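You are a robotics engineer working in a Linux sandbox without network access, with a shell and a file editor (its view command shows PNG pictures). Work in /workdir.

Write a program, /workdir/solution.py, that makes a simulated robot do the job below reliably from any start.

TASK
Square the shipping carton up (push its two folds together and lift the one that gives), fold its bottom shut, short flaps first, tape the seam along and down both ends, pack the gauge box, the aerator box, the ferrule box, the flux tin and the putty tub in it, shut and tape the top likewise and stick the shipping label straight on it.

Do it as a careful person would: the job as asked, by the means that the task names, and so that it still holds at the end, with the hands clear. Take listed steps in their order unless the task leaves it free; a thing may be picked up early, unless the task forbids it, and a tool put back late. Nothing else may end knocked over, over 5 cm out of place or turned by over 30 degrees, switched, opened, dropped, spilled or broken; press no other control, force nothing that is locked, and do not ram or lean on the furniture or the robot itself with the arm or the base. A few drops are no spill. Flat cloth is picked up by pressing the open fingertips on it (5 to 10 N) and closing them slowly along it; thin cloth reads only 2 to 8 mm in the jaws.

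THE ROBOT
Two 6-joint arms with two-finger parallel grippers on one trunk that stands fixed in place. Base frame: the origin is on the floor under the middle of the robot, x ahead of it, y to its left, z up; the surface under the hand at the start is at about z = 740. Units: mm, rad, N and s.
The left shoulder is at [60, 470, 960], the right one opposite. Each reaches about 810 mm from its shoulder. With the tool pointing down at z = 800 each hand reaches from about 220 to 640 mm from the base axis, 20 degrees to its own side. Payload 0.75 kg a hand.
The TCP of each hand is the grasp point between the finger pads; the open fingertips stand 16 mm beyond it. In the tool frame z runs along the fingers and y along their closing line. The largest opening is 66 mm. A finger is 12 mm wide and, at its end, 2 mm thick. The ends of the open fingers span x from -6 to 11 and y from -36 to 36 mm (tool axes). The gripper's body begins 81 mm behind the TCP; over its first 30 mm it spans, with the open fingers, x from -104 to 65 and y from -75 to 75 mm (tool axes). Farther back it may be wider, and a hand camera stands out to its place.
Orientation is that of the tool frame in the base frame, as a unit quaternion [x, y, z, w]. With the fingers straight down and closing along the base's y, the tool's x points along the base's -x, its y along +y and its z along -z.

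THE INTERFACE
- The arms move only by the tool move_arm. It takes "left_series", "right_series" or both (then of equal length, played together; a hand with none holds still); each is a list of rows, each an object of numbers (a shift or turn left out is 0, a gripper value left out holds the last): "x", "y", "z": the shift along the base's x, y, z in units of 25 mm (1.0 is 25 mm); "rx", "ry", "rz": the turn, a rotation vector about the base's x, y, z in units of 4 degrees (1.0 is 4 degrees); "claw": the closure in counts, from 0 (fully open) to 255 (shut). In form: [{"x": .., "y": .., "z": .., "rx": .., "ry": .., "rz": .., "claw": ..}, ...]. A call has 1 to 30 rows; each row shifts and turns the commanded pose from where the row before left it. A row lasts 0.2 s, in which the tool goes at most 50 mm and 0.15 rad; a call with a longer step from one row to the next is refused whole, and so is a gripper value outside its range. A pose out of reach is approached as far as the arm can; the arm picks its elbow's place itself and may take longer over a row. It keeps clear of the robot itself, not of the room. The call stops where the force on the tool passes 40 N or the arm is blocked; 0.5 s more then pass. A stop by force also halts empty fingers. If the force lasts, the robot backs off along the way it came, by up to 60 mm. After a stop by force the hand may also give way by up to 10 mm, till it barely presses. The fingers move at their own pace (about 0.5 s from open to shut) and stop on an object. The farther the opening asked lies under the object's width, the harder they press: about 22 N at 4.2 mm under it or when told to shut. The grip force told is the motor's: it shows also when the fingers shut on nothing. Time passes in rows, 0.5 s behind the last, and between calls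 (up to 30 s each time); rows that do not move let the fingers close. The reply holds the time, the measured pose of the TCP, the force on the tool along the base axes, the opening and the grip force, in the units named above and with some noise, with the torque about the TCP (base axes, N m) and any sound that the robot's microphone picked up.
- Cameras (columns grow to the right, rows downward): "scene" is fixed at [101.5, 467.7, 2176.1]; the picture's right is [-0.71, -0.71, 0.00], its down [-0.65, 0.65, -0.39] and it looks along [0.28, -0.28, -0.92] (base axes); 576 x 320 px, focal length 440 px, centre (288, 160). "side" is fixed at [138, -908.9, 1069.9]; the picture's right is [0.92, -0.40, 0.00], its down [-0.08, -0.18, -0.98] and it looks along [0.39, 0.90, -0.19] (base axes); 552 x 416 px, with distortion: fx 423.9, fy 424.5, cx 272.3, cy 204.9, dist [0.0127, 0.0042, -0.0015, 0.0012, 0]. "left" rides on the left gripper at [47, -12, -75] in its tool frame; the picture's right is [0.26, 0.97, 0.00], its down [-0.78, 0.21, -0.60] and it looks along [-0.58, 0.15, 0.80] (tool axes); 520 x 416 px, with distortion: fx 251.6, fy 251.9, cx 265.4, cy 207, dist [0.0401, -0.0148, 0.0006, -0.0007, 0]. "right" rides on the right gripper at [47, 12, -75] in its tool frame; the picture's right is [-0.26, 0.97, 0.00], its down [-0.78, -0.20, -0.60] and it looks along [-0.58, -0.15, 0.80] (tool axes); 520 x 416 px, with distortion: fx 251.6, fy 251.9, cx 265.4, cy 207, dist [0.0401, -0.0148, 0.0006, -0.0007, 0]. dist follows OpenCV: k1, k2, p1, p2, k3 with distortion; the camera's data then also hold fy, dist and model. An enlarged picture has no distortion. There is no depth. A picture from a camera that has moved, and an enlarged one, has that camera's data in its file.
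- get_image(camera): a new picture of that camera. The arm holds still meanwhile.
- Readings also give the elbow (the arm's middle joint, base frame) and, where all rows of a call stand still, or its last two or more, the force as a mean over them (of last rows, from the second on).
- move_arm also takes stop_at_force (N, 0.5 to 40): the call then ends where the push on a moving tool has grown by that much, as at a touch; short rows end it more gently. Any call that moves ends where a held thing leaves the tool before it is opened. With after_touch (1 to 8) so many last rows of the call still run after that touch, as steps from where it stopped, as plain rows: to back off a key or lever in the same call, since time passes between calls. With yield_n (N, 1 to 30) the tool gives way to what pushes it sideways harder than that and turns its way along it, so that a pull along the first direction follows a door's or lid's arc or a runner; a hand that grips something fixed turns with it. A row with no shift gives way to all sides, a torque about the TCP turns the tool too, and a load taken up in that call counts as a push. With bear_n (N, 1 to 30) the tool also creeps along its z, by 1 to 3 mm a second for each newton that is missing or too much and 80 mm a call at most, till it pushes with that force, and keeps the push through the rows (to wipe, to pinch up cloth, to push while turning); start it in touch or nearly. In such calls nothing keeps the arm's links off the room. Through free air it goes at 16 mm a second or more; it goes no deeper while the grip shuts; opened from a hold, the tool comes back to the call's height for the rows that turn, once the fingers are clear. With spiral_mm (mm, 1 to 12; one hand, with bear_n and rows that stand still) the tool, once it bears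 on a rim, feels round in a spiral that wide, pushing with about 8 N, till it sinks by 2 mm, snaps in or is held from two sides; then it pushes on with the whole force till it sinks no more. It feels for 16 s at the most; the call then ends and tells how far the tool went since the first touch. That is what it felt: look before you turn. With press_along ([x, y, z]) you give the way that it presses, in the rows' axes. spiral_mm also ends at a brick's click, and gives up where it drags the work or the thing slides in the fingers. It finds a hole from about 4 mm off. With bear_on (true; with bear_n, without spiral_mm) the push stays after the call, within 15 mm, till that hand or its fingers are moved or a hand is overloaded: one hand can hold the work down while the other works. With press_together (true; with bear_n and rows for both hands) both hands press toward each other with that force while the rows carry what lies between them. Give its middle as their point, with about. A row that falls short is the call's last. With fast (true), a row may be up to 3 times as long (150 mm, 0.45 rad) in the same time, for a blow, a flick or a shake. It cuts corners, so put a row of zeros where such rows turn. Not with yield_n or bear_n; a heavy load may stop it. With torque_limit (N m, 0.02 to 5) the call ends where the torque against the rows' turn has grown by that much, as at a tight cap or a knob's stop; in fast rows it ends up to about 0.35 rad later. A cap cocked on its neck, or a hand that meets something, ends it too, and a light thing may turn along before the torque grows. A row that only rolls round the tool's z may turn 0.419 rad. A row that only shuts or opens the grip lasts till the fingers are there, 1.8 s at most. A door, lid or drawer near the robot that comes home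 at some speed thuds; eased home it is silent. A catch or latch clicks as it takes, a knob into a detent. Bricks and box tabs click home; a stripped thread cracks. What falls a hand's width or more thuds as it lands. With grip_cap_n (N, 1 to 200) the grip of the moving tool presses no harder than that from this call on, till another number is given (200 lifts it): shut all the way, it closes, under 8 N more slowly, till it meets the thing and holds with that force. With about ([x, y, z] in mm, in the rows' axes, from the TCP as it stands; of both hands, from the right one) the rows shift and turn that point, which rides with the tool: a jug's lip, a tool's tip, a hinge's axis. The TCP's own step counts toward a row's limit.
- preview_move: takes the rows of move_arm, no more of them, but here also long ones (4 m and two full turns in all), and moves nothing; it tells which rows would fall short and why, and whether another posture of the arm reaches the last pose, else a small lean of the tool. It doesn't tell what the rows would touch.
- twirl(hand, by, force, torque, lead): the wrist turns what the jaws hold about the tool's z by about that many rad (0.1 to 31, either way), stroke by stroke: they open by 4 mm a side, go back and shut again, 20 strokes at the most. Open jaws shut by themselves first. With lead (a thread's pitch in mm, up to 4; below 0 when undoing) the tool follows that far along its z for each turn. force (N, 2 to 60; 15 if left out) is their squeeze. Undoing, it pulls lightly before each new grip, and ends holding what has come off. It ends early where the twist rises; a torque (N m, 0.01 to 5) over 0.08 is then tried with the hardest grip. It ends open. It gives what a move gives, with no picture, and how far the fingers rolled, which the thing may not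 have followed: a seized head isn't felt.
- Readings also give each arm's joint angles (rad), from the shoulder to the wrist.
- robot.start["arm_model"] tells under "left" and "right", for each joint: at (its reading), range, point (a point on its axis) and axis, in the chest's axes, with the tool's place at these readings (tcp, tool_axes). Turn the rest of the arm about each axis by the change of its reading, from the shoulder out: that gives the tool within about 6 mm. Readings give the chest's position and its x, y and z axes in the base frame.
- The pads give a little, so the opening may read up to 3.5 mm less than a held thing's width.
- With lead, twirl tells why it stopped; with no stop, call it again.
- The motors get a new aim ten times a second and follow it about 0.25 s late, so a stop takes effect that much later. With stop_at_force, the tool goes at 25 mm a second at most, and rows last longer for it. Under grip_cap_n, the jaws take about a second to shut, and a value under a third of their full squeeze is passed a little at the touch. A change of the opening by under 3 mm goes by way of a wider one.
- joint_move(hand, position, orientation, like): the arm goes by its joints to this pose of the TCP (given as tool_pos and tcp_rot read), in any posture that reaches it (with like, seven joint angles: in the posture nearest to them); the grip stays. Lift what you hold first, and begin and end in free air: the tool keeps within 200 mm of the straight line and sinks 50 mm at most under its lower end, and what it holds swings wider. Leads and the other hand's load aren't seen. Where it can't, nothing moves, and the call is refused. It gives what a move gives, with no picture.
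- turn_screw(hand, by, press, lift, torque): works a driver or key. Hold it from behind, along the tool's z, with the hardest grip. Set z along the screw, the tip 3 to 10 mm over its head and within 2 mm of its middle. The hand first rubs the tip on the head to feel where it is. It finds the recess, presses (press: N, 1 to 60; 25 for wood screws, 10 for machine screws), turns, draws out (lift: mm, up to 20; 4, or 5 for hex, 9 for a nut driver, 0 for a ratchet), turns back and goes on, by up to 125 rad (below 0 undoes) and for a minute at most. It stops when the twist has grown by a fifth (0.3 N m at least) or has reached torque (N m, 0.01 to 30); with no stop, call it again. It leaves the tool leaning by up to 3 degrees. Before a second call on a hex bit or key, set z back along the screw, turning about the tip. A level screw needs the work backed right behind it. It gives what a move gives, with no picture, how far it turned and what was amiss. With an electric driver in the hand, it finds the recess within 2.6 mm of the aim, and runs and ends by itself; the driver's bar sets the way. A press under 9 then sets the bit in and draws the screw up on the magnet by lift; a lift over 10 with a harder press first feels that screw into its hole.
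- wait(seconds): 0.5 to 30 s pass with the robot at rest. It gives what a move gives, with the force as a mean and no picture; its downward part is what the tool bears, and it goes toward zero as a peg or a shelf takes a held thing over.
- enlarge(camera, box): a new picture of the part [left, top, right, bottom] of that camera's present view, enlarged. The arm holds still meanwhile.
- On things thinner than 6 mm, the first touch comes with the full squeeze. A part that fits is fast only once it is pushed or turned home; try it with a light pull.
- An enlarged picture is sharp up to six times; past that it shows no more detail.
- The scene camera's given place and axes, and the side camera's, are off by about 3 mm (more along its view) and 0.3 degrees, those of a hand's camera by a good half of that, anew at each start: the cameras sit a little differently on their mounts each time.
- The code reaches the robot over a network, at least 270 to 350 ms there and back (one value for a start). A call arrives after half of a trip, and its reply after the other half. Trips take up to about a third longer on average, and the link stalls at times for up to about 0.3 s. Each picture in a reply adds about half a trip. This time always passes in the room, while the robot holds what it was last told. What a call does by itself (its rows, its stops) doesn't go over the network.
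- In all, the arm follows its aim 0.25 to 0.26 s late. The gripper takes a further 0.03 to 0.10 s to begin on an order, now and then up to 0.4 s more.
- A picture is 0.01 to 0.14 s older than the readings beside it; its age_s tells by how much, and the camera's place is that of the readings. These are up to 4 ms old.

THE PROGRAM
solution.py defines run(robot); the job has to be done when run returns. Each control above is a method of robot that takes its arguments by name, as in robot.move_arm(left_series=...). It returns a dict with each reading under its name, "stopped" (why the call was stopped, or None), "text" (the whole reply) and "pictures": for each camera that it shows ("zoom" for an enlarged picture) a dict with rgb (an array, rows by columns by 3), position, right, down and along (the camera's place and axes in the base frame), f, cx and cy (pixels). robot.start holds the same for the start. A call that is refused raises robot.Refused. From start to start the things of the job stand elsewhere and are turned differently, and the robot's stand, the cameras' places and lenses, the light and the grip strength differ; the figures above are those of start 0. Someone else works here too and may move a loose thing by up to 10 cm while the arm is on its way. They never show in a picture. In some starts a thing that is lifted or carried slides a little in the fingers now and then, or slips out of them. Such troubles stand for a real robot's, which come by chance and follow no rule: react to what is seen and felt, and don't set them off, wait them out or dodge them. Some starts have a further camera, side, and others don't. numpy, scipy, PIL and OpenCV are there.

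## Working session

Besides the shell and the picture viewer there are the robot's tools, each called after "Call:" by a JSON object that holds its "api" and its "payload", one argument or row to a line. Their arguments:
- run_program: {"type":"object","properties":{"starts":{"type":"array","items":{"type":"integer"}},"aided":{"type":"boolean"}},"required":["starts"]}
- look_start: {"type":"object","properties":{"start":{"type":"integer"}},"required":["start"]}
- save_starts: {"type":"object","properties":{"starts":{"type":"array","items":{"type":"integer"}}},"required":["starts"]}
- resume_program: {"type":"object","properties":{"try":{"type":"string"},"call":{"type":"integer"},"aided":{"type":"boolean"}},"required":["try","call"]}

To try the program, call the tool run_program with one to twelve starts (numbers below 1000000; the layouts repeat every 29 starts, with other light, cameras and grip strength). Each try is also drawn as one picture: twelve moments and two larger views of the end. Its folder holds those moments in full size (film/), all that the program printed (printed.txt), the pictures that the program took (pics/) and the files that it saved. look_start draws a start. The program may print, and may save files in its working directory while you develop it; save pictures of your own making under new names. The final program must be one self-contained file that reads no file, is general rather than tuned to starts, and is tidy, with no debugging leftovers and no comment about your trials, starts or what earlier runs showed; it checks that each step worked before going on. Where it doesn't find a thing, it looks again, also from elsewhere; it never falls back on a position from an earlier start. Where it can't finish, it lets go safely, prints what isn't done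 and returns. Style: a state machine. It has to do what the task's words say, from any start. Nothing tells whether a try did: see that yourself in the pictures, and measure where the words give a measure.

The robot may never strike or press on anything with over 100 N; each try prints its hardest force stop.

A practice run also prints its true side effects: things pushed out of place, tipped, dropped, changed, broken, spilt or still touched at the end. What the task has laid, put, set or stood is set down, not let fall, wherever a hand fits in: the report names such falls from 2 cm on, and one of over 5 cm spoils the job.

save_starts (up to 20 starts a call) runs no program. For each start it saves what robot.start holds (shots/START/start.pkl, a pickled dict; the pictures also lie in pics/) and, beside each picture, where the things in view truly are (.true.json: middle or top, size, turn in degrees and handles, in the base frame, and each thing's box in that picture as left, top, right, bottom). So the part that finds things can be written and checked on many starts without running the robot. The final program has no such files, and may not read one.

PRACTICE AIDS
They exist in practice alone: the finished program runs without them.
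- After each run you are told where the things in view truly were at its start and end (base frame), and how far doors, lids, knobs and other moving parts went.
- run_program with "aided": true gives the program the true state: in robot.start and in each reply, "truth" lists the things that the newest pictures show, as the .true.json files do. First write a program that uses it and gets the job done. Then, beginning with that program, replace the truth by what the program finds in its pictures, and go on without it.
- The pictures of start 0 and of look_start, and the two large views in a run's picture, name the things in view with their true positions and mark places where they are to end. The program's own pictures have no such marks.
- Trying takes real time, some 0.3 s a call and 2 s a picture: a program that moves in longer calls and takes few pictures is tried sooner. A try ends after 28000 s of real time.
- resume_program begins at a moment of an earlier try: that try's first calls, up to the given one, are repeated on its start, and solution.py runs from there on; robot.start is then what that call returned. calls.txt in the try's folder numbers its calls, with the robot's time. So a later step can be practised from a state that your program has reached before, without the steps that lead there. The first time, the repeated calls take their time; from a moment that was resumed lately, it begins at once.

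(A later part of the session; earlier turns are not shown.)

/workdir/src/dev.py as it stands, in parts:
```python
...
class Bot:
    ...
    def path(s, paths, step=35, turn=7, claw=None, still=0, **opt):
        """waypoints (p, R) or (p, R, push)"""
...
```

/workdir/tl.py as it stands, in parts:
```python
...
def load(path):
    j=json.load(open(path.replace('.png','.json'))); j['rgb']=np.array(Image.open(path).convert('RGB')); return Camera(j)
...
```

```bash
cd /workdir; cat src/base.py src/kin.py src/cam.py src/dev.py
```

```text
import math
import numpy as np
import cv2
from scipy.spatial.transform import Rotation as Ro
from scipy.optimize import least_squares

TABLE = 740.0
SIDES = ('left', 'right')
X, Y, Z = np.eye(3)


def vec(*a):
    return np.array(a, float)


def unit(v):
    v = np.asarray(v, float)
    return v / np.linalg.norm(v)


def rot(axis, deg):
    return Ro.from_rotvec(unit(axis) * math.radians(deg)).as_matrix()


def rotvec(R):
    return Ro.from_matrix(R).as_rotvec()


def aim(z, y=None, x=None):
    """Tool orientation with the fingers along z and the closing line near y (or the tool's x near x)."""
    z = unit(z)
    if y is None:
        y = np.cross(z, x)
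    x = unit(np.cross(y, z))
    return np.column_stack([x, np.cross(z, x), z])

DOWN = aim(-Z, Y)


# ---------------------------------------------------------------- arm model

SIGN = {'left': 1.0, 'right': -1.0}
UPPER, UPPER_BEND, FORE, HAND = 305.9, 0.1974, 300.0, 199.7
Q_MIN = vec(-3.054, -1.815, 0.035, -3.054, -1.833, -3.054)
Q_MAX = vec(3.054, 1.222, 3.107, 3.054, 2.199, 3.054)


def shoulder(h):
    return vec(60, 470 * SIGN[h], 960)


def _ry(a):
    c, s = math.cos(a), math.sin(a)
    return np.array([[c, 0, s], [0, 1, 0], [-s, 0, c]])


def _rz(a):
    c, s = math.cos(a), math.sin(a)
    return np.array([[c, -s, 0], [s, c, 0], [0, 0, 1]])


def forward(h, q):
    """TCP, tool orientation, joint axes and a point on each axis."""
    m = -SIGN[h]
    A = _rz(m * q[0])
    s = shoulder(h)
    elbow = s + A @ _ry(q[1] + UPPER_BEND)[:, 2] * UPPER
    B = A @ _ry(q[1] + q[2])
    wrist = elbow + B[:, 2] * FORE
    C = B @ _rz(m * q[3])
    R = C @ _ry(q[4]) @ _rz(m * q[5])
    axes = np.array([m * Z, A[:, 1], A[:, 1], m * B[:, 2], C[:, 1], m * R[:, 2]])
    return wrist + R[:, 2] * HAND, R, axes, np.array([s, s, elbow, wrist, wrist, wrist])


def postures(h, p, R):
    """The joint angles within range that put the tool at (p, R)."""
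    m = -SIGN[h]
    w = p - R[:, 2] * HAND - shoulder(h)
    d = np.linalg.norm(w)
    if not 120 < d < UPPER + FORE - 1:
        return []
    yaw = math.atan2(w[1], w[0])
    lean = math.atan2(math.hypot(w[0], w[1]), w[2])
    up = lean - math.acos((d * d + UPPER ** 2 - FORE ** 2) / (2 * d * UPPER))
    fore = lean + math.acos((d * d + FORE ** 2 - UPPER ** 2) / (2 * d * FORE))
    W = (_rz(yaw) @ _ry(fore)).T @ R
    found = []
    for k in (1, -1):
        q = vec(m * yaw, up - UPPER_BEND, fore - up + UPPER_BEND,
                m * math.atan2(k * W[1, 2], k * W[0, 2]), k * math.acos(np.clip(W[2, 2], -1, 1)),
                m * math.atan2(k * W[2, 1], -k * W[2, 0]))
        if np.all(q > Q_MIN) and np.all(q < Q_MAX):
            found.append(q)
    return found


def between(a, b, t, point=np.zeros(3)):
    """The pose at t from pose a to pose b; the given point of the tool goes in a straight line."""
    R = Ro.from_rotvec(rotvec(b[1] @ a[1].T) * t).as_matrix() @ a[1]
    return (a[0] + a[1] @ point) * (1 - t) + (b[0] + b[1] @ point) * t - R @ point, R


def angle(A, B):
    return math.degrees(np.linalg.norm(rotvec(A @ B.T)))


def ease(h, poses, q):
    """How far (rad) the arm keeps from its limits and from a straight wrist along the poses, starting near q."""
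    least = 1.0
    for a, b in zip(poses[:1] + poses, poses):
        n = 1 + int(max(np.linalg.norm(b[0] - a[0]) / 40, angle(a[1], b[1]) / 8))
        for i in range(1, n + 1):
            found = postures(h, *between(a, b, i / n))
            k = min(found, key=lambda k: np.abs(k - q).sum()) if found else None
            if k is None or np.abs(k - q).max() > 0.9:
                return -1.0
            q = k
            least = min(least, (q - Q_MIN).min(), (Q_MAX - q).min(), abs(q[4]) - 0.1, q[2] - 0.3)
    return least


class Camera:
    """A picture with its pinhole model; R's columns are the picture's right, down and along."""

    def __init__(self, pic):
        self.rgb = np.ascontiguousarray(pic['rgb'])
        self.p = np.array(pic['position'], float)
        u, _, vt = np.linalg.svd(np.column_stack([pic['right'], pic['down'], pic['along']]))
        self.R = u @ vt
        self.f = vec(pic['f'], pic.get('fy', pic['f']))
        self.c = vec(pic['cx'], pic['cy'])
        self.dist = np.array(pic.get('dist', np.zeros(5)), float)
        self.h, self.w = self.rgb.shape[:2]

    def _bend(self, q):
        k1, k2, p1, p2, k3 = self.dist
        x, y = q[..., 0], q[..., 1]
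        r2 = np.minimum(x * x + y * y, 2.5)
        g = 1 + r2 * (k1 + r2 * (k2 + r2 * k3))
        return np.stack([x * g + 2 * p1 * x * y + p2 * (r2 + 2 * x * x),
                         y * g + p1 * (r2 + 2 * y * y) + 2 * p2 * x * y], -1)

    def pixel(self, P):
        q = (np.asarray(P, float) - self.p) @ self.R
        depth = np.maximum(q[..., 2:], 1e-3)
        return self._bend(q[..., :2] / depth) * self.f + self.c - 0.5

    def ray(self, px):
        d = (np.asarray(px, float) + 0.5 - self.c) / self.f
        q = d.copy()
        for _ in range(5):
            q = q + d - self._bend(q)
        return np.concatenate([q, np.ones_like(q[..., :1])], -1) @ self.R.T

    def on_level(self, px, z):
        d = self.ray(px)
        return self.p + d * ((z - self.p[2]) / d[..., 2:])

    def sample(self, P):
        """The picture's colours at a grid of points; black where it does not show them."""
        px = self.pixel(P).astype(np.float32)
        return cv2.remap(self.rgb, px[..., 0], px[..., 1], cv2.INTER_LINEAR)

import json, pickle
np.set_printoptions(suppress=True, linewidth=200, precision=2)
CAL = {
 (465, 8): {'left': [1.3, .2, -.3, -4.7, 1.6, -.4, -2.4, -.5, -1.1, 3.8, -7.2, -2], 'right': [-.4, .1, -.3, 2, 1.3, -.4, 1.9, 1.7, -1, 6.1, -3.3, 1.1]},
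 (475, 35): {'left': [.4, .2, -.2, -.3, -.2, -1.2, .5, 1.6, 1.6, 1.6, .8, .6], 'right': [0, -.2, -.5, 1.1, -.1, 1.9, 1.7, -.1, -.4, -1.3, -1.5, -2.3]},
 (488, -7): {'left': [-.2, -.4, .4, 1.4, -.2, 4.4, 0, -1.3, -.7, 3.8, 2, .8], 'right': [1.3, -.2, -.6, -2.2, -1.4, 2.9, 1.3, -.6, -.1, -4.1, -.1, -4.2]}}
LAG = np.radians([.25, .55, .5, .27, .2, .3]); STIFF = vec(70, 220, 220, 35, 65, 12) * 1000
RESUME = None
class Bot:
    def __init__(s, robot, key=None):
        s.robot = robot; s.cams = dict(robot.start.get('pictures') or {}); s.n = 0; s.truth = {}; s.r = {}; s.log = []
        s.marks = {}; s.mem = {}
        if RESUME:
            s.__dict__.update(pickle.load(open('/workdir/runs/%s/marks.pkl' % RESUME[0], 'rb'))[RESUME[1]]); s.cams = {}; return
        s.read(robot.start); s.cmd = {h: s.raw(h) for h in SIDES}
        s.key = key or tuple(int(v) for v in s.truth['shipping carton']['centre'][:2])
        s.cal = {h: np.array(CAL[s.key][h], float) for h in SIDES}
        s.goal = {h: s.pose(h) for h in SIDES}; s.bias = {h: np.zeros(3) for h in SIDES}; s.play = {h: np.zeros(6) for h in SIDES}; s.push = {h: np.zeros(3) for h in SIDES}; s.qd = {h: s.q(h) for h in SIDES}; s.point = {h: vec(0, 0, 16) for h in SIDES}
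    warned = None
    def warn(s, *a):
        if s.warned != s.n: print(*a)
        s.warned = s.n
    def read(s, r):
        if 'left_tool_pos' in r or 'right_tool_pos' in r:
            s.r.update({k: v for k, v in r.items() if k != 'pictures'})
        for t in r.get('truth') or []: s.truth[t['name']] = t
        return r
    def call(s, name, **k):
        s.n += 1; r = getattr(s.robot, name)(**k)
        open('texts.txt', 'a').write(f"== {s.n} {name}\n{r['text']}\n{ {k: v for k, v in r.items() if k not in ('text', 'pictures', 'truth') and k[:4] not in ('left', 'righ', 'ches')} }\n")
        return s.read(r)
    def q(s, h): return np.array(s.r[h + '_joint angles'])[[0, 1, 3, 4, 5, 6]]
    def raw(s, h):
        return np.array(s.r[h + '_tool_pos'], float), Ro.from_quat(s.r[h + '_tcp_rot']).as_matrix()
    def fix(s, h, q):
        c = s.cal[h]; p0, R0 = forward(h, q)[:2]; p1, R1 = forward(h, q + np.radians(c[:6]))[:2]
        return p1 + R1 @ c[6:9] + c[9:12] - p0, R1 @ R0.T
    def pose(s, h):
        p, R = s.raw(h); d, D = s.fix(h, s.q(h)); return p + d, D @ R
    def reading(s, h, p, R, q):
        c = s.cal[h]; qs = postures(h, p - R @ c[6:9] - c[9:12], R)
        if qs:
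            k = min(qs, key=lambda k: np.abs(k - q).sum()) - np.radians(c[:6])
            if np.abs(k - q).max() > 0.7: s.warn('JUMP', h, p, q, k)
            q = k
        else: s.warn('UNREACH', h, p, q)
        d, D = s.fix(h, q)
        return p - d, D.T @ R, q
    def path(s, paths, step=35, turn=7, claw=None, still=0, **opt):
        """waypoints (p, R) or (p, R, push)"""
        m = max(len(v) for v in paths.values()); dense = {h: [] for h in paths}
        cur = {h: s.goal[h] + (s.push[h],) for h in paths}
        for i in range(m):
            nxt = {}
            for h, v in paths.items():
                w = v[min(i, len(v) - 1)]; nxt[h] = (np.array(w[0], float), w[1], np.array(w[2], float) if len(w) > 2 else np.zeros(3))
            n = max(max(math.ceil((np.linalg.norm(nxt[h][0] - cur[h][0]) + 1.5 * np.linalg.norm(nxt[h][2] - cur[h][2])) / step), math.ceil(np.degrees(np.linalg.norm(rotvec(nxt[h][1] @ cur[h][1].T))) / turn), 1) for h in paths)
            for h in paths:
                a, b = cur[h], nxt[h]; w = rotvec(b[1] @ a[1].T); pt = s.point[h]
                for k in range(1, n + 1):
                    t = k / n; R = Ro.from_rotvec(w * t).as_matrix() @ a[1]
                    dense[h].append(((a[0] + a[1] @ pt) * (1 - t) + (b[0] + b[1] @ pt) * t - R @ pt, R, a[2] * (1 - t) + b[2] * t))
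            cur = nxt
        series = {}; end = {}; qq = {}
        for h in paths:
            q = s.qd[h]; a = s.cmd[h]; series[h] = []; qq[h] = [q]
            for p, R, F in dense[h]:
                at = p + R @ s.point[h]
                p, R, q2 = s.reading(h, p + s.bias[h], R, q); s.play[h] = np.clip(s.play[h] + (q2 - q) / math.radians(.4), -1, 1); q = q2; qq[h].append(q)
                p0, R0, A, O = forward(h, q); p1, R1 = forward(h, q + LAG * s.play[h] + np.cross(A, at - O) @ F / STIFF)[:2]
                p = p + p1 - p0; R = R1 @ R0.T @ R
                dp = (p - a[0]) / 25; dr = np.degrees(rotvec(R @ a[1].T)) / 4
                dp = dp * min(1, 1.98 / (np.linalg.norm(dp) + 1e-9)); dr = dr * min(1, 2.13 / (np.linalg.norm(dr) + 1e-9))
                series[h].append(dict(x=dp[0], y=dp[1], z=dp[2], rx=dr[0], ry=dr[1], rz=dr[2])); a = (a[0] + dp * 25, Ro.from_rotvec(np.radians(dr * 4)).as_matrix() @ a[1])
            end[h] = a; s.qd[h] = q
            series[h] += [dict() for _ in range(still)]
            if claw is not None and h in claw: series[h][0]['claw'] = claw[h]
        N = len(next(iter(series.values())))
        for i in range(0, N, 30):
            r = s.call('move_arm', **{h + '_series': [{k: float(x) for k, x in w.items()} for w in v[i:i + 30]] for h, v in series.items()}, **opt)
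            if r['stopped'] or 'out of reach' in r['text']:
                print('STOP', (r['stopped'] or r['text'][r['text'].find('out of reach') - 11:])[:120])
                for h in paths: s.sync(h)
                return r
        s.cmd.update(end)
        for h in paths: s.goal[h] = cur[h][:2]; s.push[h] = cur[h][2]
        for h in paths: s.log.append((h, s.cmd[h], s.raw(h), s.q(h), qq[h], s.r[h + '_contact_force'], s.r[h + '_torque']))
        return r
    def sync(s, h):
        s.cmd[h] = s.raw(h); s.goal[h] = s.pose(h); s.bias[h] = np.zeros(3); s.push[h] = np.zeros(3); s.play[h] = np.zeros(6); s.qd[h] = s.q(h); s.log.append((h, None))
    def go(s, h, p=None, R=None, F=(0, 0, 0), **k):
        return s.path({h: [(s.goal[h][0] if p is None else p, s.goal[h][1] if R is None else R, F)]}, **k)
    def by(s, h, d, **k):
        return s.go(h, s.goal[h][0] + np.array(d, float), **k)
    def settle(s, hands=SIDES, n=2, tol=1.5):
        for _ in range(n):
            e = {h: s.goal[h][0] - s.pose(h)[0] for h in hands}
            if max(np.linalg.norm(v) for v in e.values()) < tol: break
            for h in hands: s.bias[h] = s.bias[h] + e[h]
            s.path({h: [s.goal[h]] for h in hands}, still=1)
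    def jump(s, h, p, R, k=0, near=None):
        qs = postures(h, p, R); q = qs[k] if near is None else min(qs, key=lambda k: np.abs(k - near).sum())
        pr, Rr, q = s.reading(h, p, R, q)
        r = s.call('joint_move', hand=h, position=pr.tolist(), orientation=Ro.from_matrix(Rr).as_quat().tolist(), like=np.insert(q, 2, 0).tolist())
        s.cmd[h] = (pr, Rr); s.goal[h] = (p, R); s.bias[h] = np.zeros(3); s.push[h] = np.zeros(3); s.play[h] = np.zeros(6); s.qd[h] = s.q(h); s.log.append((h, None))
        if r['stopped']: print('STOP', r['stopped']); s.sync(h)
    def enter(s, h, *options):
        """options: lists of poses; goes to the first pose of the easiest one"""
        best = max(((min(ease(h, [w[:2] for w in o], q), .3) - .02 * np.abs(q - s.q(h)).sum(), i, q) for i, o in enumerate(options) for q in postures(h, *o[0][:2])), key=lambda k: k[0])
        _, i, q = best; p, R = options[i][0][:2]; print('enter', h, i, q, round(best[0], 2))
        now = s.goal[h]; end = np.abs(s.trace(h, now, (p, R)) - q).max() < .2
        if end and ease(h, [now, (p, R)], s.q(h)) > .1: s.go(h, p, R)
        else: s.jump(h, p, R, near=q)
        return i
    def trace(s, h, a, b):
        q = s.q(h)
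        for t in np.linspace(0, 1, 20):
            f = postures(h, *between(a, b, t))
            if f: q = min(f, key=lambda k: np.abs(k - q).sum())
        return q
    def claw(s, h, c, **k):
        return s.call('move_arm', **{h + '_series': [dict(claw=c), {}, {}]}, **k)
    def show(s, tag, hands=SIDES):
        for h in hands:
            p, R = s.pose(h)
            print(f"[{s.n}] {tag} {h[0]} p{p.round(0)} e{(p - s.goal[h][0]).round(0)} r{np.degrees(rotvec(R @ s.goal[h][1].T)).round(0)} F{np.round(s.r[h + '_contact_force'])} T{np.round(s.r[h + '_torque'], 1)} w{s.r[h + '_gripper_width']}")
        extra = [l[:150] for l in s.r['text'].split('\n') if 'joints allow' not in l and not any(l.startswith(k) for k in ('left_', 'right_', 't:', 'chest', 'stop'))]
        if extra: print('    ', extra)
    def pic(s, cam):
        p = s.call('get_image', camera=cam)['pictures'][cam]; s.cams[cam] = p; return p
    def zoom(s, cam, box):
        return s.call('enlarge', camera=cam, box=[float(b) for b in box])['pictures']['zoom']
    def zp(s, cam, P, w):
        if cam not in s.cams: s.pic(cam)
        k = Camera(s.cams[cam]); c = k.pixel(P); hh = w * k.h / k.w
        x = min(max(c[0] - w / 2, 0), k.w - w); y = min(max(c[1] - hh / 2, 0), k.h - hh)
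        return s.zoom(cam, (x, y, x + w, y + hh))
    def carton(s):
        ab = lambda k: ''.join(w[0] for w in k.split()[2:4])
        print('   ', ' '.join(f"{ab(k)}={t['now']:.0f}" for k, t in sorted(s.truth.items()) if 'now' in t and abs(t['now']) > .9 and ab(k) not in ('bw', 'rw')), [s.truth.get('shipping carton', {}).get(k) for k in ('centre', 'yaw', 'tilt')])
    def save(s): pickle.dump(s.log, open('log.pkl', 'wb')); pickle.dump(s.marks, open('marks.pkl', 'wb'))
    def mark(s, name):
        s.marks[name] = pickle.loads(pickle.dumps({k: v for k, v in s.__dict__.items() if k not in ('robot', 'cams', 'marks', 'log')})); print('MARK', name, s.n)
def frame(b):
    t = b.truth['shipping carton']; yaw = math.radians(t['yaw']); u = vec(math.cos(yaw), math.sin(yaw), 0)
    return vec(*t['centre'][:2], TABLE), u, np.cross(Z, u)
def tip(p, R, F=(0, 0, 0), d=16): return (p - R[:, 2] * d, R, np.array(F, float))
sin = lambda a: math.sin(math.radians(a)); cos = lambda a: math.cos(math.radians(a))

def frame(b):
    t = b.truth['shipping carton']; yaw = math.radians(t['yaw']); u = vec(math.cos(yaw), math.sin(yaw), 0)
    return vec(*t['centre'][:2], TABLE), u, np.cross(Z, u)
def tip(p, R, F=(0, 0, 0), d=16): return (p - R[:, 2] * d, R, np.array(F, float))
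def pt(p, R, q, F=(0, 0, 0)): return (p - R @ np.array(q, float), R, np.array(F, float))
sin = lambda a: math.sin(math.radians(a)); cos = lambda a: math.cos(math.radians(a))
up = lambda w, d: (w[0] + d * Z, w[1])

def box(b):
    b.pic('scene'); L, R = (np.array(b.truth[f'shipping carton {k} wall']['centre']) for k in ('left', 'right'))
    u = unit((R - L) * vec(1, 1, 0)); b.carton(); return (L + R) / 2, u, np.cross(Z, u)
```

```bash
cd /workdir; cat exp/sq.py exp/e9.py; cat tl.py mont.py mk.sh
```

```text
def square(b, over=150, S=50):
    o, u, v = frame(b); look = lambda w=330: (b.zp('side', o + 45 * u + 70 * Z, w), b.carton())
    RL = aim(-Z * sin(50) + u * cos(50), x=v)
    stop = lambda shift, F=(0, 0, 0), up=0: pt(o + (shift - 121) * u + (4 + up) * Z, RL, (5, 0, 16), F)
    def fold(th, r=170): return o + (120 + S) * u + 4 * Z + r * (u * cos(th) + Z * sin(th))
    RR = lambda el: aim(-Z * sin(el) - u * cos(el), x=u)
    push = lambda th, el, F=(0, 0, 0), out=0: pt(fold(th) + (out + 4 * sin(th)) * u, RR(el), (-4, 0, 10), F)
    def cradle(th, F=(0, 0, 0), back=0, psi=90, high=0):
        be = np.interp(th, [0, 60, 90, 150], [45, 45, 55, 75]); R = RR(be) @ rot(Z, psi)
        return pt(fold(th) + 3.5 * Z - 26 * u + high * Z - back * R[:, 2], R, (5, 20, 16), F)
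    b.enter('left', [up(stop(-10), 150), stop(0), stop(S)]); b.enter('right', [up(push(2, 60, out=15), 150), push(2, 60), push(2, 82), push(70, 45), cradle(75), cradle(145)])
    b.path({'left': [stop(-10, up=20)], 'right': [up(push(2, 60, out=15), 20)]}, claw={'left': 255}); b.settle()
    b.path({'left': [stop(-10, -2 * Z)], 'right': [up(push(2, 60, out=15), 1)]}, step=8, still=1)
    b.go('left', *stop(S, -2 * Z + 3 * u), step=10); b.go('left', *stop(S, -18 * Z + 10 * u), step=10, still=1)
    b.go('right', *push(2, 60, -4 * u), step=5, still=1)
    b.path({'right': [push(th, el, -f * u) for f, th, el in ((12, 3, 62), (18, 4, 66), (18, 6, 72), (18, 8, 76), (16, 12, 76))]}, step=5, turn=2, still=1); b.show('pushed', ['right'])
    diag = lambda th, f: -f * unit((240 + 170 * cos(th)) * u + 170 * sin(th) * Z)
    b.path({'right': [push(t, np.interp(t, [12, 38], [76, 45]), diag(t, np.interp(t, [18, 38], [8, 2]))) for t in (18, 28, 38, 50, 62)]}, step=10, still=1); b.show('arc', ['right']); look(); b.mark('arc')
    low = lambda psi: pt(fold(64, 160) + 4 * (u * sin(64) - Z * cos(64)), RR(45) @ rot(Z, psi), (5, -20, 16), diag(64, 2))
    b.path({'right': [low(0)]}, claw={'right': 100}, step=4, still=2)
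    b.path({'right': [low(a) for a in (30, 60, 90)]}, turn=5); b.show('cradle', ['right']); look()
    b.path({'right': [cradle(72, high=8), cradle(76, -2 * u - 10 * Z)]}, step=5, still=1); b.show('top', ['right']); look()
    b.path({'left': [stop(S - 30, up=30), stop(-120, up=230)]}); b.show('alone', ['right']); look()
    F = lambda t: -8 * Z - u * np.interp(t, [76, 110], [3, 0])
    b.path({'right': [cradle(t, F(t)) for t in np.linspace(76, over, 9)[1:]]}, step=12, still=1); b.show(f'over{over}', ['right']); look()
    last = 97
    b.path({'right': [cradle(t, -6 * Z) for t in np.linspace(over, last, 7)[1:]]}, step=12, still=1); b.show('back', ['right'])
    b.go('right', *cradle(last, back=50), step=8); look(); b.mark('squared')
def grip(h, C, G, tilt, F=0, out=0, half=122):
    """hand on an end wall; G = (u, y, n): y the closing line, tilt about it"""
    u, y = G; sg = SIGN[h]; n = np.cross(u, y)
    R = aim(sg * u * cos(tilt) - n * sin(tilt), y=sg * y * MIRROR[h]); return pt(C - sg * (half + out) * u, R, (3, 0, 16), sg * F * u)
MIRROR = {'left': 1, 'right': 1}
def upright(b, C1, a1):
    C, u, v = box(b); C = vec(C[0], C[1], 825); u1 = vec(cos(a1), sin(a1), 0); da = math.degrees(math.atan2(np.cross(u, u1)[2], u @ u1))
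    def at(h, k, lift, tilt, F=0, out=0, move=0):
        Rz = rot(Z, da * move); uu = Rz @ u; return grip(h, C + move * (C1 - C) * vec(1, 1, 0) + lift * Z, (uu, Rz @ rot(u, -90 * k) @ v), tilt, F, out)
    for h in SIDES:
        opts = []
        for m in (1, -1):
            MIRROR[h] = m; opts.append([up(at(h, 0, 0, 30, out=30), 120), at(h, 0, 0, 30), at(h, .1, 50, 15, move=.2), at(h, .55, 100, 0, move=.6), at(h, 1, 51, 0, move=1)])
        MIRROR[h] = (1, -1)[b.enter(h, *opts)]
    both = lambda *a, **k: {h: [at(h, *a, **k)] for h in SIDES}
    b.path(both(0, 0, 30, out=20), claw={h: 90 for h in SIDES}); b.settle()
    b.path(both(0, 0, 30, F=8), step=6, still=1); b.show('press'); b.zp('side', C, 330)
    b.path({h: [at(h, .1, 50, 15, 8, move=.2), at(h, .3, 85, 5, 8, move=.4), at(h, .55, 100, 0, 8, move=.6)] for h in SIDES}, step=15, turn=5); b.show('mid'); b.zp('side', C1 + 900 * Z, 330); b.carton()
    b.path({h: [at(h, .8, 90, 0, 8, move=.8), at(h, 1, 70, 0, 8, move=1)] for h in SIDES}, step=15, turn=5); b.show('turned')
    b.path(both(1, 50, 0, F=8, move=1), step=5, still=1); b.show('set'); b.zp('side', C1 + 900 * Z, 330); b.carton()
    b.path(both(1, 51, 0, out=30, move=1), step=10); b.mark('upright')
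def short(b, angles):
    C, u, v = box(b); H = C[2] + 47; print(C, u); look = lambda: (b.zp('side', C + 50 * Z, 260), b.carton())
    def at(h, a, r=62, back=0):
        sg = SIGN[h]; i = sg * u; el = np.interp(a, [0, 60, 100, 150], [35, 45, 60, 82]); R = aim(i * cos(el) - Z * sin(el), x=-i * FL[h] * cos(el) - Z * FL[h] * 0 - i * 0 + np.cross(v, i * cos(el) - Z * sin(el)) * 0 - FL[h] * (i * sin(el) + Z * cos(el)))
        return pt(vec(C[0], C[1], H) - 118 * i + r * (Z * cos(a) + i * sin(a)) + 4 * (Z * sin(a) - i * cos(a)) - back * R[:, 2], R, (4, 0, 16))
    FL = {'left': -1, 'right': -1}
    for h in SIDES: b.enter(h, [at(h, 0, back=50), at(h, 0), at(h, 90), at(h, 150)])
    b.path({h: [at(h, 0, back=20)] for h in SIDES}, claw={h: 200 for h in SIDES}); b.settle(); last = 0
    for a in angles:
        b.path({h: [at(h, t) for t in np.linspace(last, a, 8)] for h in SIDES}, step=12, still=1); b.show(f'short{a}'); look()
        last = a - 65
        b.path({h: [at(h, t) for t in np.linspace(a, last, 6)] for h in SIDES}, step=12, still=1); look()
    b.path({h: [at(h, last, back=120)] for h in SIDES}); look(); b.mark('short')
def short2(b):
    C, u, v = box(b); H = C[2] + 47; look = lambda: (b.pic('scene'), b.carton())
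    def at(h, a, r=62, back=0):
        sg = SIGN[h]; i = sg * u; el = np.interp(a, [0, 60, 100, 150], [35, 45, 60, 82]); R = aim(i * cos(el) - Z * sin(el), x=-(i * sin(el) + Z * cos(el)))
        return pt(vec(C[0], C[1], H) - 118 * i + r * (Z * cos(a) + i * sin(a)) + 4 * (Z * sin(a) - i * cos(a)) - back * R[:, 2], R, (4, 0, 16))
    for h in SIDES: b.enter(h, [at(h, 0, back=50), at(h, 0), at(h, 90), at(h, 150)])
    b.path({h: [at(h, 0, back=20)] for h in SIDES}, claw={h: 200 for h in SIDES}); b.settle()
    sweep = lambda A: b.path({h: [at(h, t) for t in A] for h in SIDES}, step=20, still=1)
    sweep([0, 25, 50, 75, 100, 100, 75, 50, 25]); print('quick'); look()
    sweep([50, 75, 100]); look(); b.call('wait', seconds=30); sweep([75, 50, 25]); print('30 s'); look()
    for i in range(3): sweep([50, 75, 100, 75, 50, 25])
    print('3 more'); look(); b.call('wait', seconds=30); look()
    b.path({h: [at(h, 25, back=120)] for h in SIDES})
def longs(b, top=93):
    C, u, v = box(b); H = C[2] + 50.7; look = lambda: (b.zp('side', C + 50 * Z, 220), b.carton()); O = vec(C[0], C[1], H)
    def at(h, a, r=60, out=0, back=0):
        sg = SIGN[h]; i = sg * v; R = aim(sg * u * cos(45) - Z * sin(45), x=-(sg * u * sin(45) + Z * cos(45)))
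        return pt(O - 83 * i + r * (Z * cos(a) + i * sin(a)) + (5 + out + 8 * max(0, cos(a)) ** 4) * (Z * sin(a) - i * cos(a)) - back * R[:, 2], R, (5, 0, 16))
    for h in SIDES: b.enter(h, [up(at(h, 0, out=15), 60), at(h, 0), at(h, 90)])
    b.path({h: [at(h, 0, out=10)] for h in SIDES}, claw={h: 255 for h in SIDES}); b.settle(); look()
    for A in ((0, 15, 30), (45, 60), (75, top)):
        b.path({h: [at(h, t) for t in A] for h in SIDES}, step=8, still=1); b.show(f'long{A[-1]}'); look()
    b.path({h: [at(h, 70), at(h, 45), at(h, 35), up(at(h, 35), 60)] for h in SIDES}, step=12); look(); b.mark('long')
def hold(b):
    C, u, v = box(b); H = C[2] + 54.2; O = vec(C[0], C[1], H); R = aim(u * cos(45) - Z * sin(45), x=-(u * sin(45) + Z * cos(45)))
    b.by('right', 60 * Z - 60 * Y)
    at = lambda z, F=0: pt(O - 55 * u + z * Z, R, (11, 0, 16), -F * Z)
    b.go('left', *at(90), claw={'left': 0}); b.settle(['left']); b.go('left', *at(0, 4), step=8, still=1); b.show('hold', ['left']); b.zp('side', C + 50 * Z, 220); b.carton(); b.mark('hold')
def take_gun(b):
    h = 'right'; g = vec(cos(10), sin(10), 0); R = aim(-Z * sin(52) + g * cos(52), x=-g); b.enter(h, [(vec(400, -500, 960), R), (vec(400, -500, 770), R)]); b.pic('scene')
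    H = np.array(b.truth['red tape gun']['handles'][0]); P = H + 40 * g - 2 * Z
    b.go(h, P - R[:, 2] * 30 + 50 * Z, R, claw={h: 0}); b.settle([h]); b.go(h, P, step=10); b.settle([h]); b.claw(h, 255); b.show('shut', [h])
    b.by(h, (0, 0, 200), step=15, still=3); b.pic('scene'); t = b.truth['red tape gun']
    p1, R1 = b.pose(h); G = rot(Z, t['yaw']) @ rot(Y, t['tilt']); b.point[h] = R1.T @ (np.array(t['centre']) + G @ vec(141.5, -50.5, 0) - p1); b.mem['Gt'] = R1.T @ G; print(b.point[h]); b.mark('gun')
def gunpose(b, c, t, phi, F=(0, 0, 0)):
    w = np.cross(Z, t); gu = rot(w, -phi) @ -Z; R = np.column_stack([gu, np.cross(w, gu), w]) @ b.mem['Gt'].T
    return (c - R @ b.point['right'], R, np.array(F, float))
def tape(b):
    h = 'right'; C, u, v = box(b); O = vec(C[0], C[1], C[2] + 54.2); t = -u
    P = lambda s, z, phi, F=(0, 0, 0): gunpose(b, O + s * t + z * Z, t, phi, F)
    def look(s, w=170):
        b.show('', [h]); b.zp('side', O + s * t, w); b.carton(); print('   ', {k: (v if 'gun' not in k else (v['centre'], v['yaw'], v['tilt'])) for k, v in b.truth.items() if 'tape' in k})
    b.enter(h, [P(-190, 0, -30), P(-150, -50, -30), P(-134, 12, -30), P(-30, 12, -30)])
    b.go(h, *P(-155, -50, -30)); b.settle([h]); look(-130)
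    b.go(h, *P(-134, -50, -30, 3 * t), step=4, still=3); look(-130)
    b.go(h, *P(-134, -5, -30, 3 * t), step=4, still=1); look(-130)
    b.path({h: [P(-131, 8, -30, 2 * t - 2 * Z), P(-122, 12, -30, -4 * Z), P(-60, 12, -30, -4 * Z)]}, step=4, still=1); look(-100)
    b.go(h, *P(-20, 12, -30, -4 * Z), step=4, still=1); look(-60); b.mark('half')
    b.go(h, *P(-10, 50, -30), step=4, still=1); look(-60); b.zp('scene', O, 150)
def run(robot):
    global RESUME
    RESUME = ('013_start15', 'upright' if robot.start['t'] < 100 else 'short')
    b = Bot(robot)
    try:
        if RESUME[1] == 'upright': short2(b); longs(b)
        else: longs(b); hold(b); take_gun(b); tape(b)
    finally: b.save()
exec(open('/workdir/src/base.py').read()); exec(open("/workdir/src/cam.py").read()); exec(open("/workdir/src/kin.py").read())
import json, pickle, glob, sys
from PIL import Image
np.set_printoptions(suppress=True, linewidth=200, precision=2)
def load(path):
    j=json.load(open(path.replace('.png','.json'))); j['rgb']=np.array(Image.open(path).convert('RGB')); return Camera(j)
def grid(o,u,v,ur,vr,res=1.0):
    a=np.arange(ur[0],ur[1],res); b=np.arange(vr[1],vr[0],-res)
    return o+a[None,:,None]*u+b[:,None,None]*v
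def tile(ims,cols,out='m.png'):
    h=max(i.shape[0] for i in ims); w=max(i.shape[1] for i in ims); rows=(len(ims)+cols-1)//cols
    W=np.zeros((rows*h,cols*w,3),np.uint8)
    for k,i in enumerate(ims):
        if i.ndim==2: i=np.dstack([i]*3)
        W[(k//cols)*h:(k//cols)*h+i.shape[0],(k%cols)*w:(k%cols)*w+i.shape[1]]=i
    Image.fromarray(W).save(out)
import sys, glob
from PIL import Image, ImageDraw
def mont(files,out,cols=3,scale=1.0):
    ims=[Image.open(f).convert('RGB') for f in files]
    ims=[im.resize((int(im.width*scale),int(im.height*scale)),Image.LANCZOS) for im in ims]
    w=max(i.width for i in ims); h=max(i.height for i in ims)
    rows=(len(ims)+cols-1)//cols
    W=Image.new('RGB',(w*cols,h*rows))
    for j,im in enumerate(ims):
        d=ImageDraw.Draw(im); d.rectangle([0,0,120,12],fill=(0,0,0)); d.text((2,0),files[j].split('/')[-1],fill=(255,255,0))
        W.paste(im,((j%cols)*w,(j//cols)*h))
    W.save(out)
if __name__=='__main__':
    mont(sys.argv[3:],'m.png',int(sys.argv[1]),float(sys.argv[2]))
#!/bin/bash
cd /workdir; cat src/base.py src/kin.py src/cam.py src/dev.py "$@" > solution.py; python3 -m py_compile solution.py
```

```bash
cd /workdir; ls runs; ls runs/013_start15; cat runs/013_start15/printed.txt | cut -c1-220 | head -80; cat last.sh
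```

```text
003_start0
004_start0
005_start18
006_start18
007_start18
008_start15
008_start18
008_start7
009_start15
009_start18
009_start7
010_start15
010_start18
011_start15
011_start18
011_start7
012_start15
012_start18
012_start7
013_start15
013_start18
014_start15
015_start15
calls.txt
film
film.png
log.pkl
marks.pkl
pics
printed.txt
solution.py
texts.txt
enter left 0 [ 0.47  0.48  1.57 -2.33 -0.88  0.06] 0.18
enter right 0 [ 0.    0.43  1.57  0.56  1.22 -1.84] 0.15
STOP stopped in row 9 (right hand): the arm was blocked; the commanded pose is now the measured one
[10] pushed r p[ 506. -356.  764.] e[0. 0. 0.] r[0. 0. 0.] F[ 0. -0.  1.] T[-0.2 -0.  -0. ] w66.0
[11] arc r p[ 505. -279.  894.] e[ 3. -9. -5.] r[ 0.  1. -1.] F[-1. -6. -2.] T[-0.2  0.   0.3] w66.0
    lw=56 [[492.0, -52.0, 742.0], -87.0, 0]
MARK arc 12
[14] cradle r p[ 505. -247.  904.] e[-1.  0. -7.] r[-1.  1.  0.] F[-8. -3.  2.] T[-0.1 -0.1  0.1] w39.7
    lw=73 [[494.0, -53.0, 743.0], -86.0, 0]
[16] top r p[ 508. -222.  910.] e[ 4. -5. -2.] r[-1.  0. -0.] F[-6. -6. 16.] T[0.5 0.1 0.2] w41.5
    lw=82 [[495.0, -53.0, 742.0], -86.0, 0]
[18] alone r p[ 508. -221.  911.] e[ 4. -4. -1.] r[-1.  0. -0.] F[-5. -5. 17.] T[0.4 0.1 0.2] w41.5
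    lw=82 [[495.0, -53.0, 742.0], -86.0, 0]
[20] over140 r p[508. -59. 873.] e[ 13. -15.   7.] r[-1. -1. -1.] F[ -9. -13.  19.] T[ 0.6 -0.   0.2] w39.9
    lw=82 [[499.0, -36.0, 742.0], -88.0, 0]
[22] back r p[ 498. -153.  907.] e[ -3.   2. -12.] r[-2.  1.  0.] F[8. 6. 4.] T[0.  0.1 0. ] w40.6
    lw=83 [[483.0, -65.0, 742.0], -88.0, 0]
MARK squared 24
    lw=83 [[483.0, -65.0, 742.0], -88.0, 0]
enter left 0 [ 0.47  0.49  1.56 -1.88 -0.92  1.33] 0.25
enter right 1 [0.12 0.45 1.66 1.14 1.25 1.12] 0.07
[31] press l p[475.  59. 834.] e[-4.  1. -1.] r[ 6. -0.  1.] F[-11.  20.   5.] T[ 0.   0.  -0.2] w43.3
[31] press r p[ 494. -218.  836.] e[ 4. -6.  6.] r[-1.  1. -1.] F[ -4. -15.  -1.] T[-0.1  0.   0.6] w42.7
[33] mid l p[381.  10. 922.] e[ -9. -10.  -5.] r[ 5.  3. -4.] F[ 6. -5. -8.] T[-0.1 -0.2 -0.1] w43.0
[33] mid r p[ 480. -214.  929.] e[-9. 23.  6.] r[-0.  1.  3.] F[-10.   0.   3.] T[-0.1 -0.1 -0. ] w43.2
    lw=121 [[366.0, -132.0, 914.0], -95.0, 101]
[35] turned l p[340. -20. 903.] e[ 7. -5.  8.] r[ 1.  1. -4.] F[-3.  8.  7.] T[ 0.2 -0.2 -0. ] w43.8
[35] turned r p[ 478. -225.  902.] e[-8. 20.  7.] r[0. 2. 3.] F[-11.  -5.   4.] T[ 0.1 -0.1 -0.2] w42.8
[36] set l p[336. -21. 877.] e[ 3. -6.  2.] r[ 2.  2. -5.] F[-2.  6.  6.] T[0.1 0.  0. ] w43.1
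[36] set r p[ 477. -223.  880.] e[-9. 21.  5.] r[-0.  2.  3.] F[-11.  -3.   4.] T[0.1 0.1 0. ] w42.8
    lw=120 [[354.0, -156.0, 876.0], -86.0, 90]
MARK upright 38
    lw=97 [[349.0, -137.0, 876.0], -81.0, 90]
[ 432.5 -113.5  876. ] [ 0.15 -0.99  0.  ]
enter left 0 [0.65 0.22 1.71 1.05 0.71 1.72] 0.09
enter right 0 [0.04 0.28 1.62 0.96 1.47 1.24] 0.22
[45] short60 l p[435. -26. 971.] e[14.  8.  5.] r[1. 1. 1.] F[-8. 12.  2.] T[-0.  -0.1  0. ] w13.7
[45] short60 r p[ 449. -204.  973.] e[  5. -11.   7.] r[-0.  0. -1.] F[-3. -6.  6.] T[0.1 0.1 0.1] w13.9
    lb=54 lw=91 rb=48 [[353.0, -127.0, 876.0], -82.0, 90]
    lb=27 lw=89 rb=23 [[348.0, -125.0, 876.0], -81.0, 90]
[49] short100 l p[433. -42. 933.] e[10.  5.  5.] r[1. 1. 0.] F[-8. 11.  2.] T[-0.1 -0.1 -0. ] w13.6
[49] short100 r p[ 447. -185.  933.] e[ 4. -4.  5.] r[-0.  0. -0.] F[-6. -4.  4.] T[ 0.1 -0.2 -0. ] w14.0
    lb=98 lw=89 rb=98 [[351.0, -126.0, 876.0], -81.0, 90]
    lb=52 lw=89 rb=52 [[348.0, -126.0, 876.0], -81.0, 90]
[53] short140 l p[424. -33. 899.] e[ 4. -1.  6.] r[ 0.  1. -0.] F[-7.  9.  1.] T[-0.2 -0.1 -0.1] w13.7
[53] short140 r p[ 443. -195.  897.] e[-2. -1.  4.] r[-0.  1.  0.] F[-7. -2.  3.] T[ 0.2 -0.1  0. ] w13.9
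    lb=138 lw=89 rb=139 [[350.0, -126.0, 876.0], -81.0, 90]
    lb=81 lw=89 rb=76 [[350.0, -126.0, 876.0], -81.0, 90]
    lb=76 lw=89 rb=76 [[350.0, -126.0, 876.0], -81.0, 90]
MARK short 58
#!/bin/bash
# usage: last.sh cols scale [pattern]
cd /workdir; rm -f m.png; d=$(ls -d runs/* | tail -1); echo $d; date
[ -z "$NOP" ] && cut -c1-230 $d/printed.txt
f=$(ls $d/pics/*.png | grep -v '/000_' | grep -E "${3:-.}" | tail -${4:-30}); echo $f | sed "s#$d/pics/##g"; python3 mont.py $1 $2 $f
```

View /workdir/start0/pics/000_scene.png

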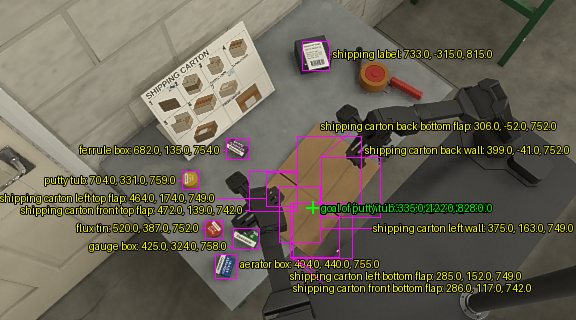

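View /workdir/runs/013_start15/film.png

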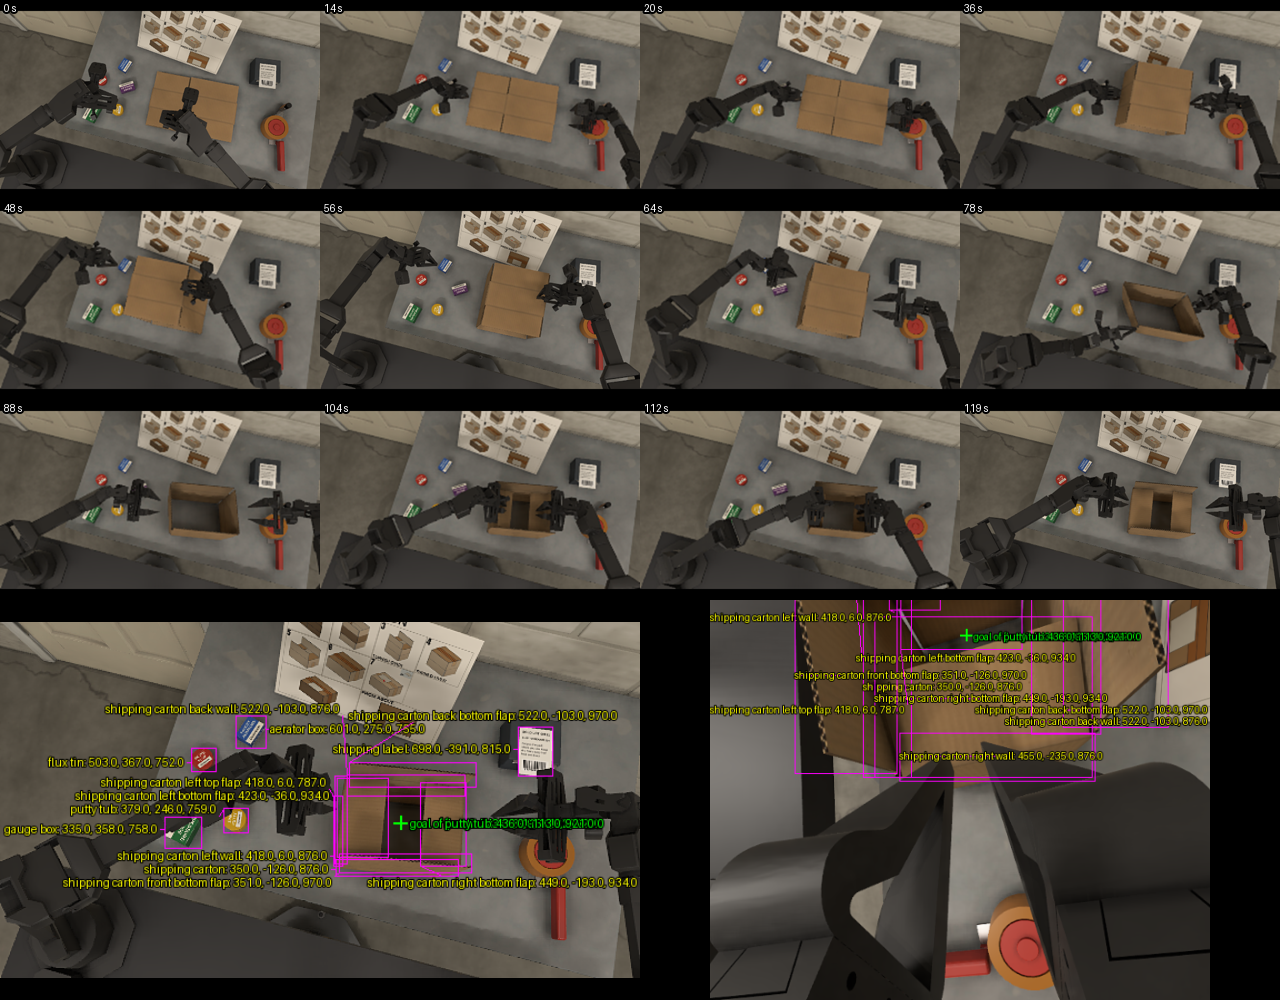

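```bash
cd /workdir; ls runs/003_start0/pics runs/004_start0/pics runs/005_start18/pics | grep png | tr '\n' ' '; python3 -c "
import json
for t in json.load(open('shots/15/pics/000_scene.true.json' if __import__('os').path.exists('shots/15/pics/000_scene.true.json') else 'shots/15/000_scene.true.json'))['things']: print(t)
"; ls shots/15 shots/15/*
```

```text
{'name': 'shipping carton', 'centre': [488.0, -7.0, 742.0], 'size': [240.0, 101.0, 4.0], 'yaw': -87.0, 'tilt': 0, 'foot_top_z': [740.0, 743.0]}
{'name': 'gauge box', 'centre': [335.0, 358.0, 758.0], 'size': [78.0, 54.0, 36.0], 'yaw': 168.0, 'tilt': 0, 'foot_top_z': [740.0, 776.0], 'box': [148, 175, 184, 203]}
{'name': 'shipping carton inside', 'top': [443.0, -10.0, 828.0], 'size': [228.0, 158.0], 'yaw': -87.0}
{'name': 'aerator box', 'centre': [601.0, 275.0, 755.0], 'size': [60.0, 45.0, 30.0], 'yaw': -17.0, 'tilt': 0, 'foot_top_z': [740.0, 770.0], 'box': [212, 84, 239, 113]}
{'name': 'ferrule box', 'centre': [498.0, 234.0, 754.0], 'size': [70.0, 40.0, 28.0], 'yaw': 122.0, 'tilt': 0, 'foot_top_z': [740.0, 768.0], 'box': [214, 126, 244, 149]}
{'name': 'flux tin', 'centre': [503.0, 367.0, 752.0], 'size': [54.0, 54.0, 24.0], 'yaw': -37.0, 'tilt': 0, 'foot_top_z': [740.0, 764.0], 'box': [178, 116, 194, 135]}
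{'name': 'putty tub', 'centre': [379.0, 246.0, 759.0], 'size': [54.0, 54.0, 38.0], 'yaw': 8.0, 'tilt': 0, 'foot_top_z': [740.0, 778.0], 'box': [203, 167, 223, 189]}
{'name': 'shipping label', 'centre': [698.0, -391.0, 815.0], 'size': [76.0, 114.0, 0.0], 'yaw': -83.0, 'tilt': 0, 'foot_top_z': [814.0, 816.0], 'box': [466, 94, 497, 140]}
{'name': 'shipping carton front bottom flap', 'centre': [394.0, -12.0, 742.0], 'handles': [[357.0, 25.0, 742.0]], 'moves': 'turns', 'axis': [-0.05, 1.0, 0.0], 'pivot': [437.0, -10.0, 742.0], 'now': 0.0, 'shut_open': [90.0, 0.0], 'box': [262, 203, 318, 217]}
{'name': 'shipping carton left bottom flap', 'centre': [396.0, 23.0, 749.0], 'handles': [[363.0, -6.0, 750.0]], 'moves': 'turns', 'axis': [0.05, -1.0, 0.03], 'pivot': [439.0, 25.0, 749.0], 'now': 0.0, 'shut_open': [90.0, 0.0], 'box': [262, 172, 313, 213]}
{'name': 'shipping carton back bottom flap', 'centre': [402.0, -182.0, 752.0], 'handles': [[370.0, -222.0, 752.0]], 'moves': 'turns', 'axis': [0.05, -1.0, 0.0], 'pivot': [446.0, -180.0, 752.0], 'now': 0.0, 'shut_open': [90.0, 0.0], 'box': [354, 190, 420, 236]}
{'name': 'shipping carton left wall', 'centre': [486.0, 28.0, 749.0], 'moves': 'turns', 'axis': [-1.0, -0.05, 0.0], 'pivot': [490.0, -57.0, 750.0], 'now': 2.0, 'shut_open': [90.0, 0.0], 'box': [268, 138, 331, 180]}
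{'name': 'shipping carton right bottom flap', 'centre': [408.0, -217.0, 745.0], 'handles': [[372.0, -191.0, 744.0]], 'moves': 'turns', 'axis': [-0.05, 1.0, -0.03], 'pivot': [451.0, -215.0, 745.0], 'now': -0.0, 'shut_open': [90.0, 0.0]}
{'name': 'shipping carton back wall', 'centre': [496.0, -177.0, 752.0], 'moves': 'turns', 'axis': [-1.0, -0.05, 0.0], 'pivot': [502.0, -297.0, 750.0], 'now': 178.0, 'shut_open': [90.0, 0.0], 'box': [344, 153, 427, 204]}
{'name': 'shipping carton right wall', 'centre': [498.0, -212.0, 745.0], 'moves': 'turns', 'axis': [-1.0, -0.05, 0.0], 'pivot': [494.0, -127.0, 743.0], 'now': 2.0, 'shut_open': [90.0, 0.0]}
{'name': 'shipping carton left top flap', 'centre': [576.0, 32.0, 749.0], 'handles': [[611.0, 34.0, 749.0]], 'moves': 'turns', 'axis': [-0.05, 1.0, -0.03], 'pivot': [533.0, 30.0, 749.0], 'now': 0.0, 'shut_open': [90.0, 0.0], 'box': [277, 109, 342, 149]}
shots/15/start.pkl

shots/15:
pics
start.pkl

shots/15/pics:
000_left.json
000_left.png
000_left.true.json
000_right.json
000_right.png
000_right.true.json
000_scene.json
000_scene.png
000_scene.true.json
000_side.json
000_side.png
000_side.true.jsonls: cannot access 'runs/003_start0/pics': No such file or directory
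ls: cannot access 'runs/004_start0/pics': No such file or directory
ls: cannot access 'runs/005_start18/pics': No such file or directory
```

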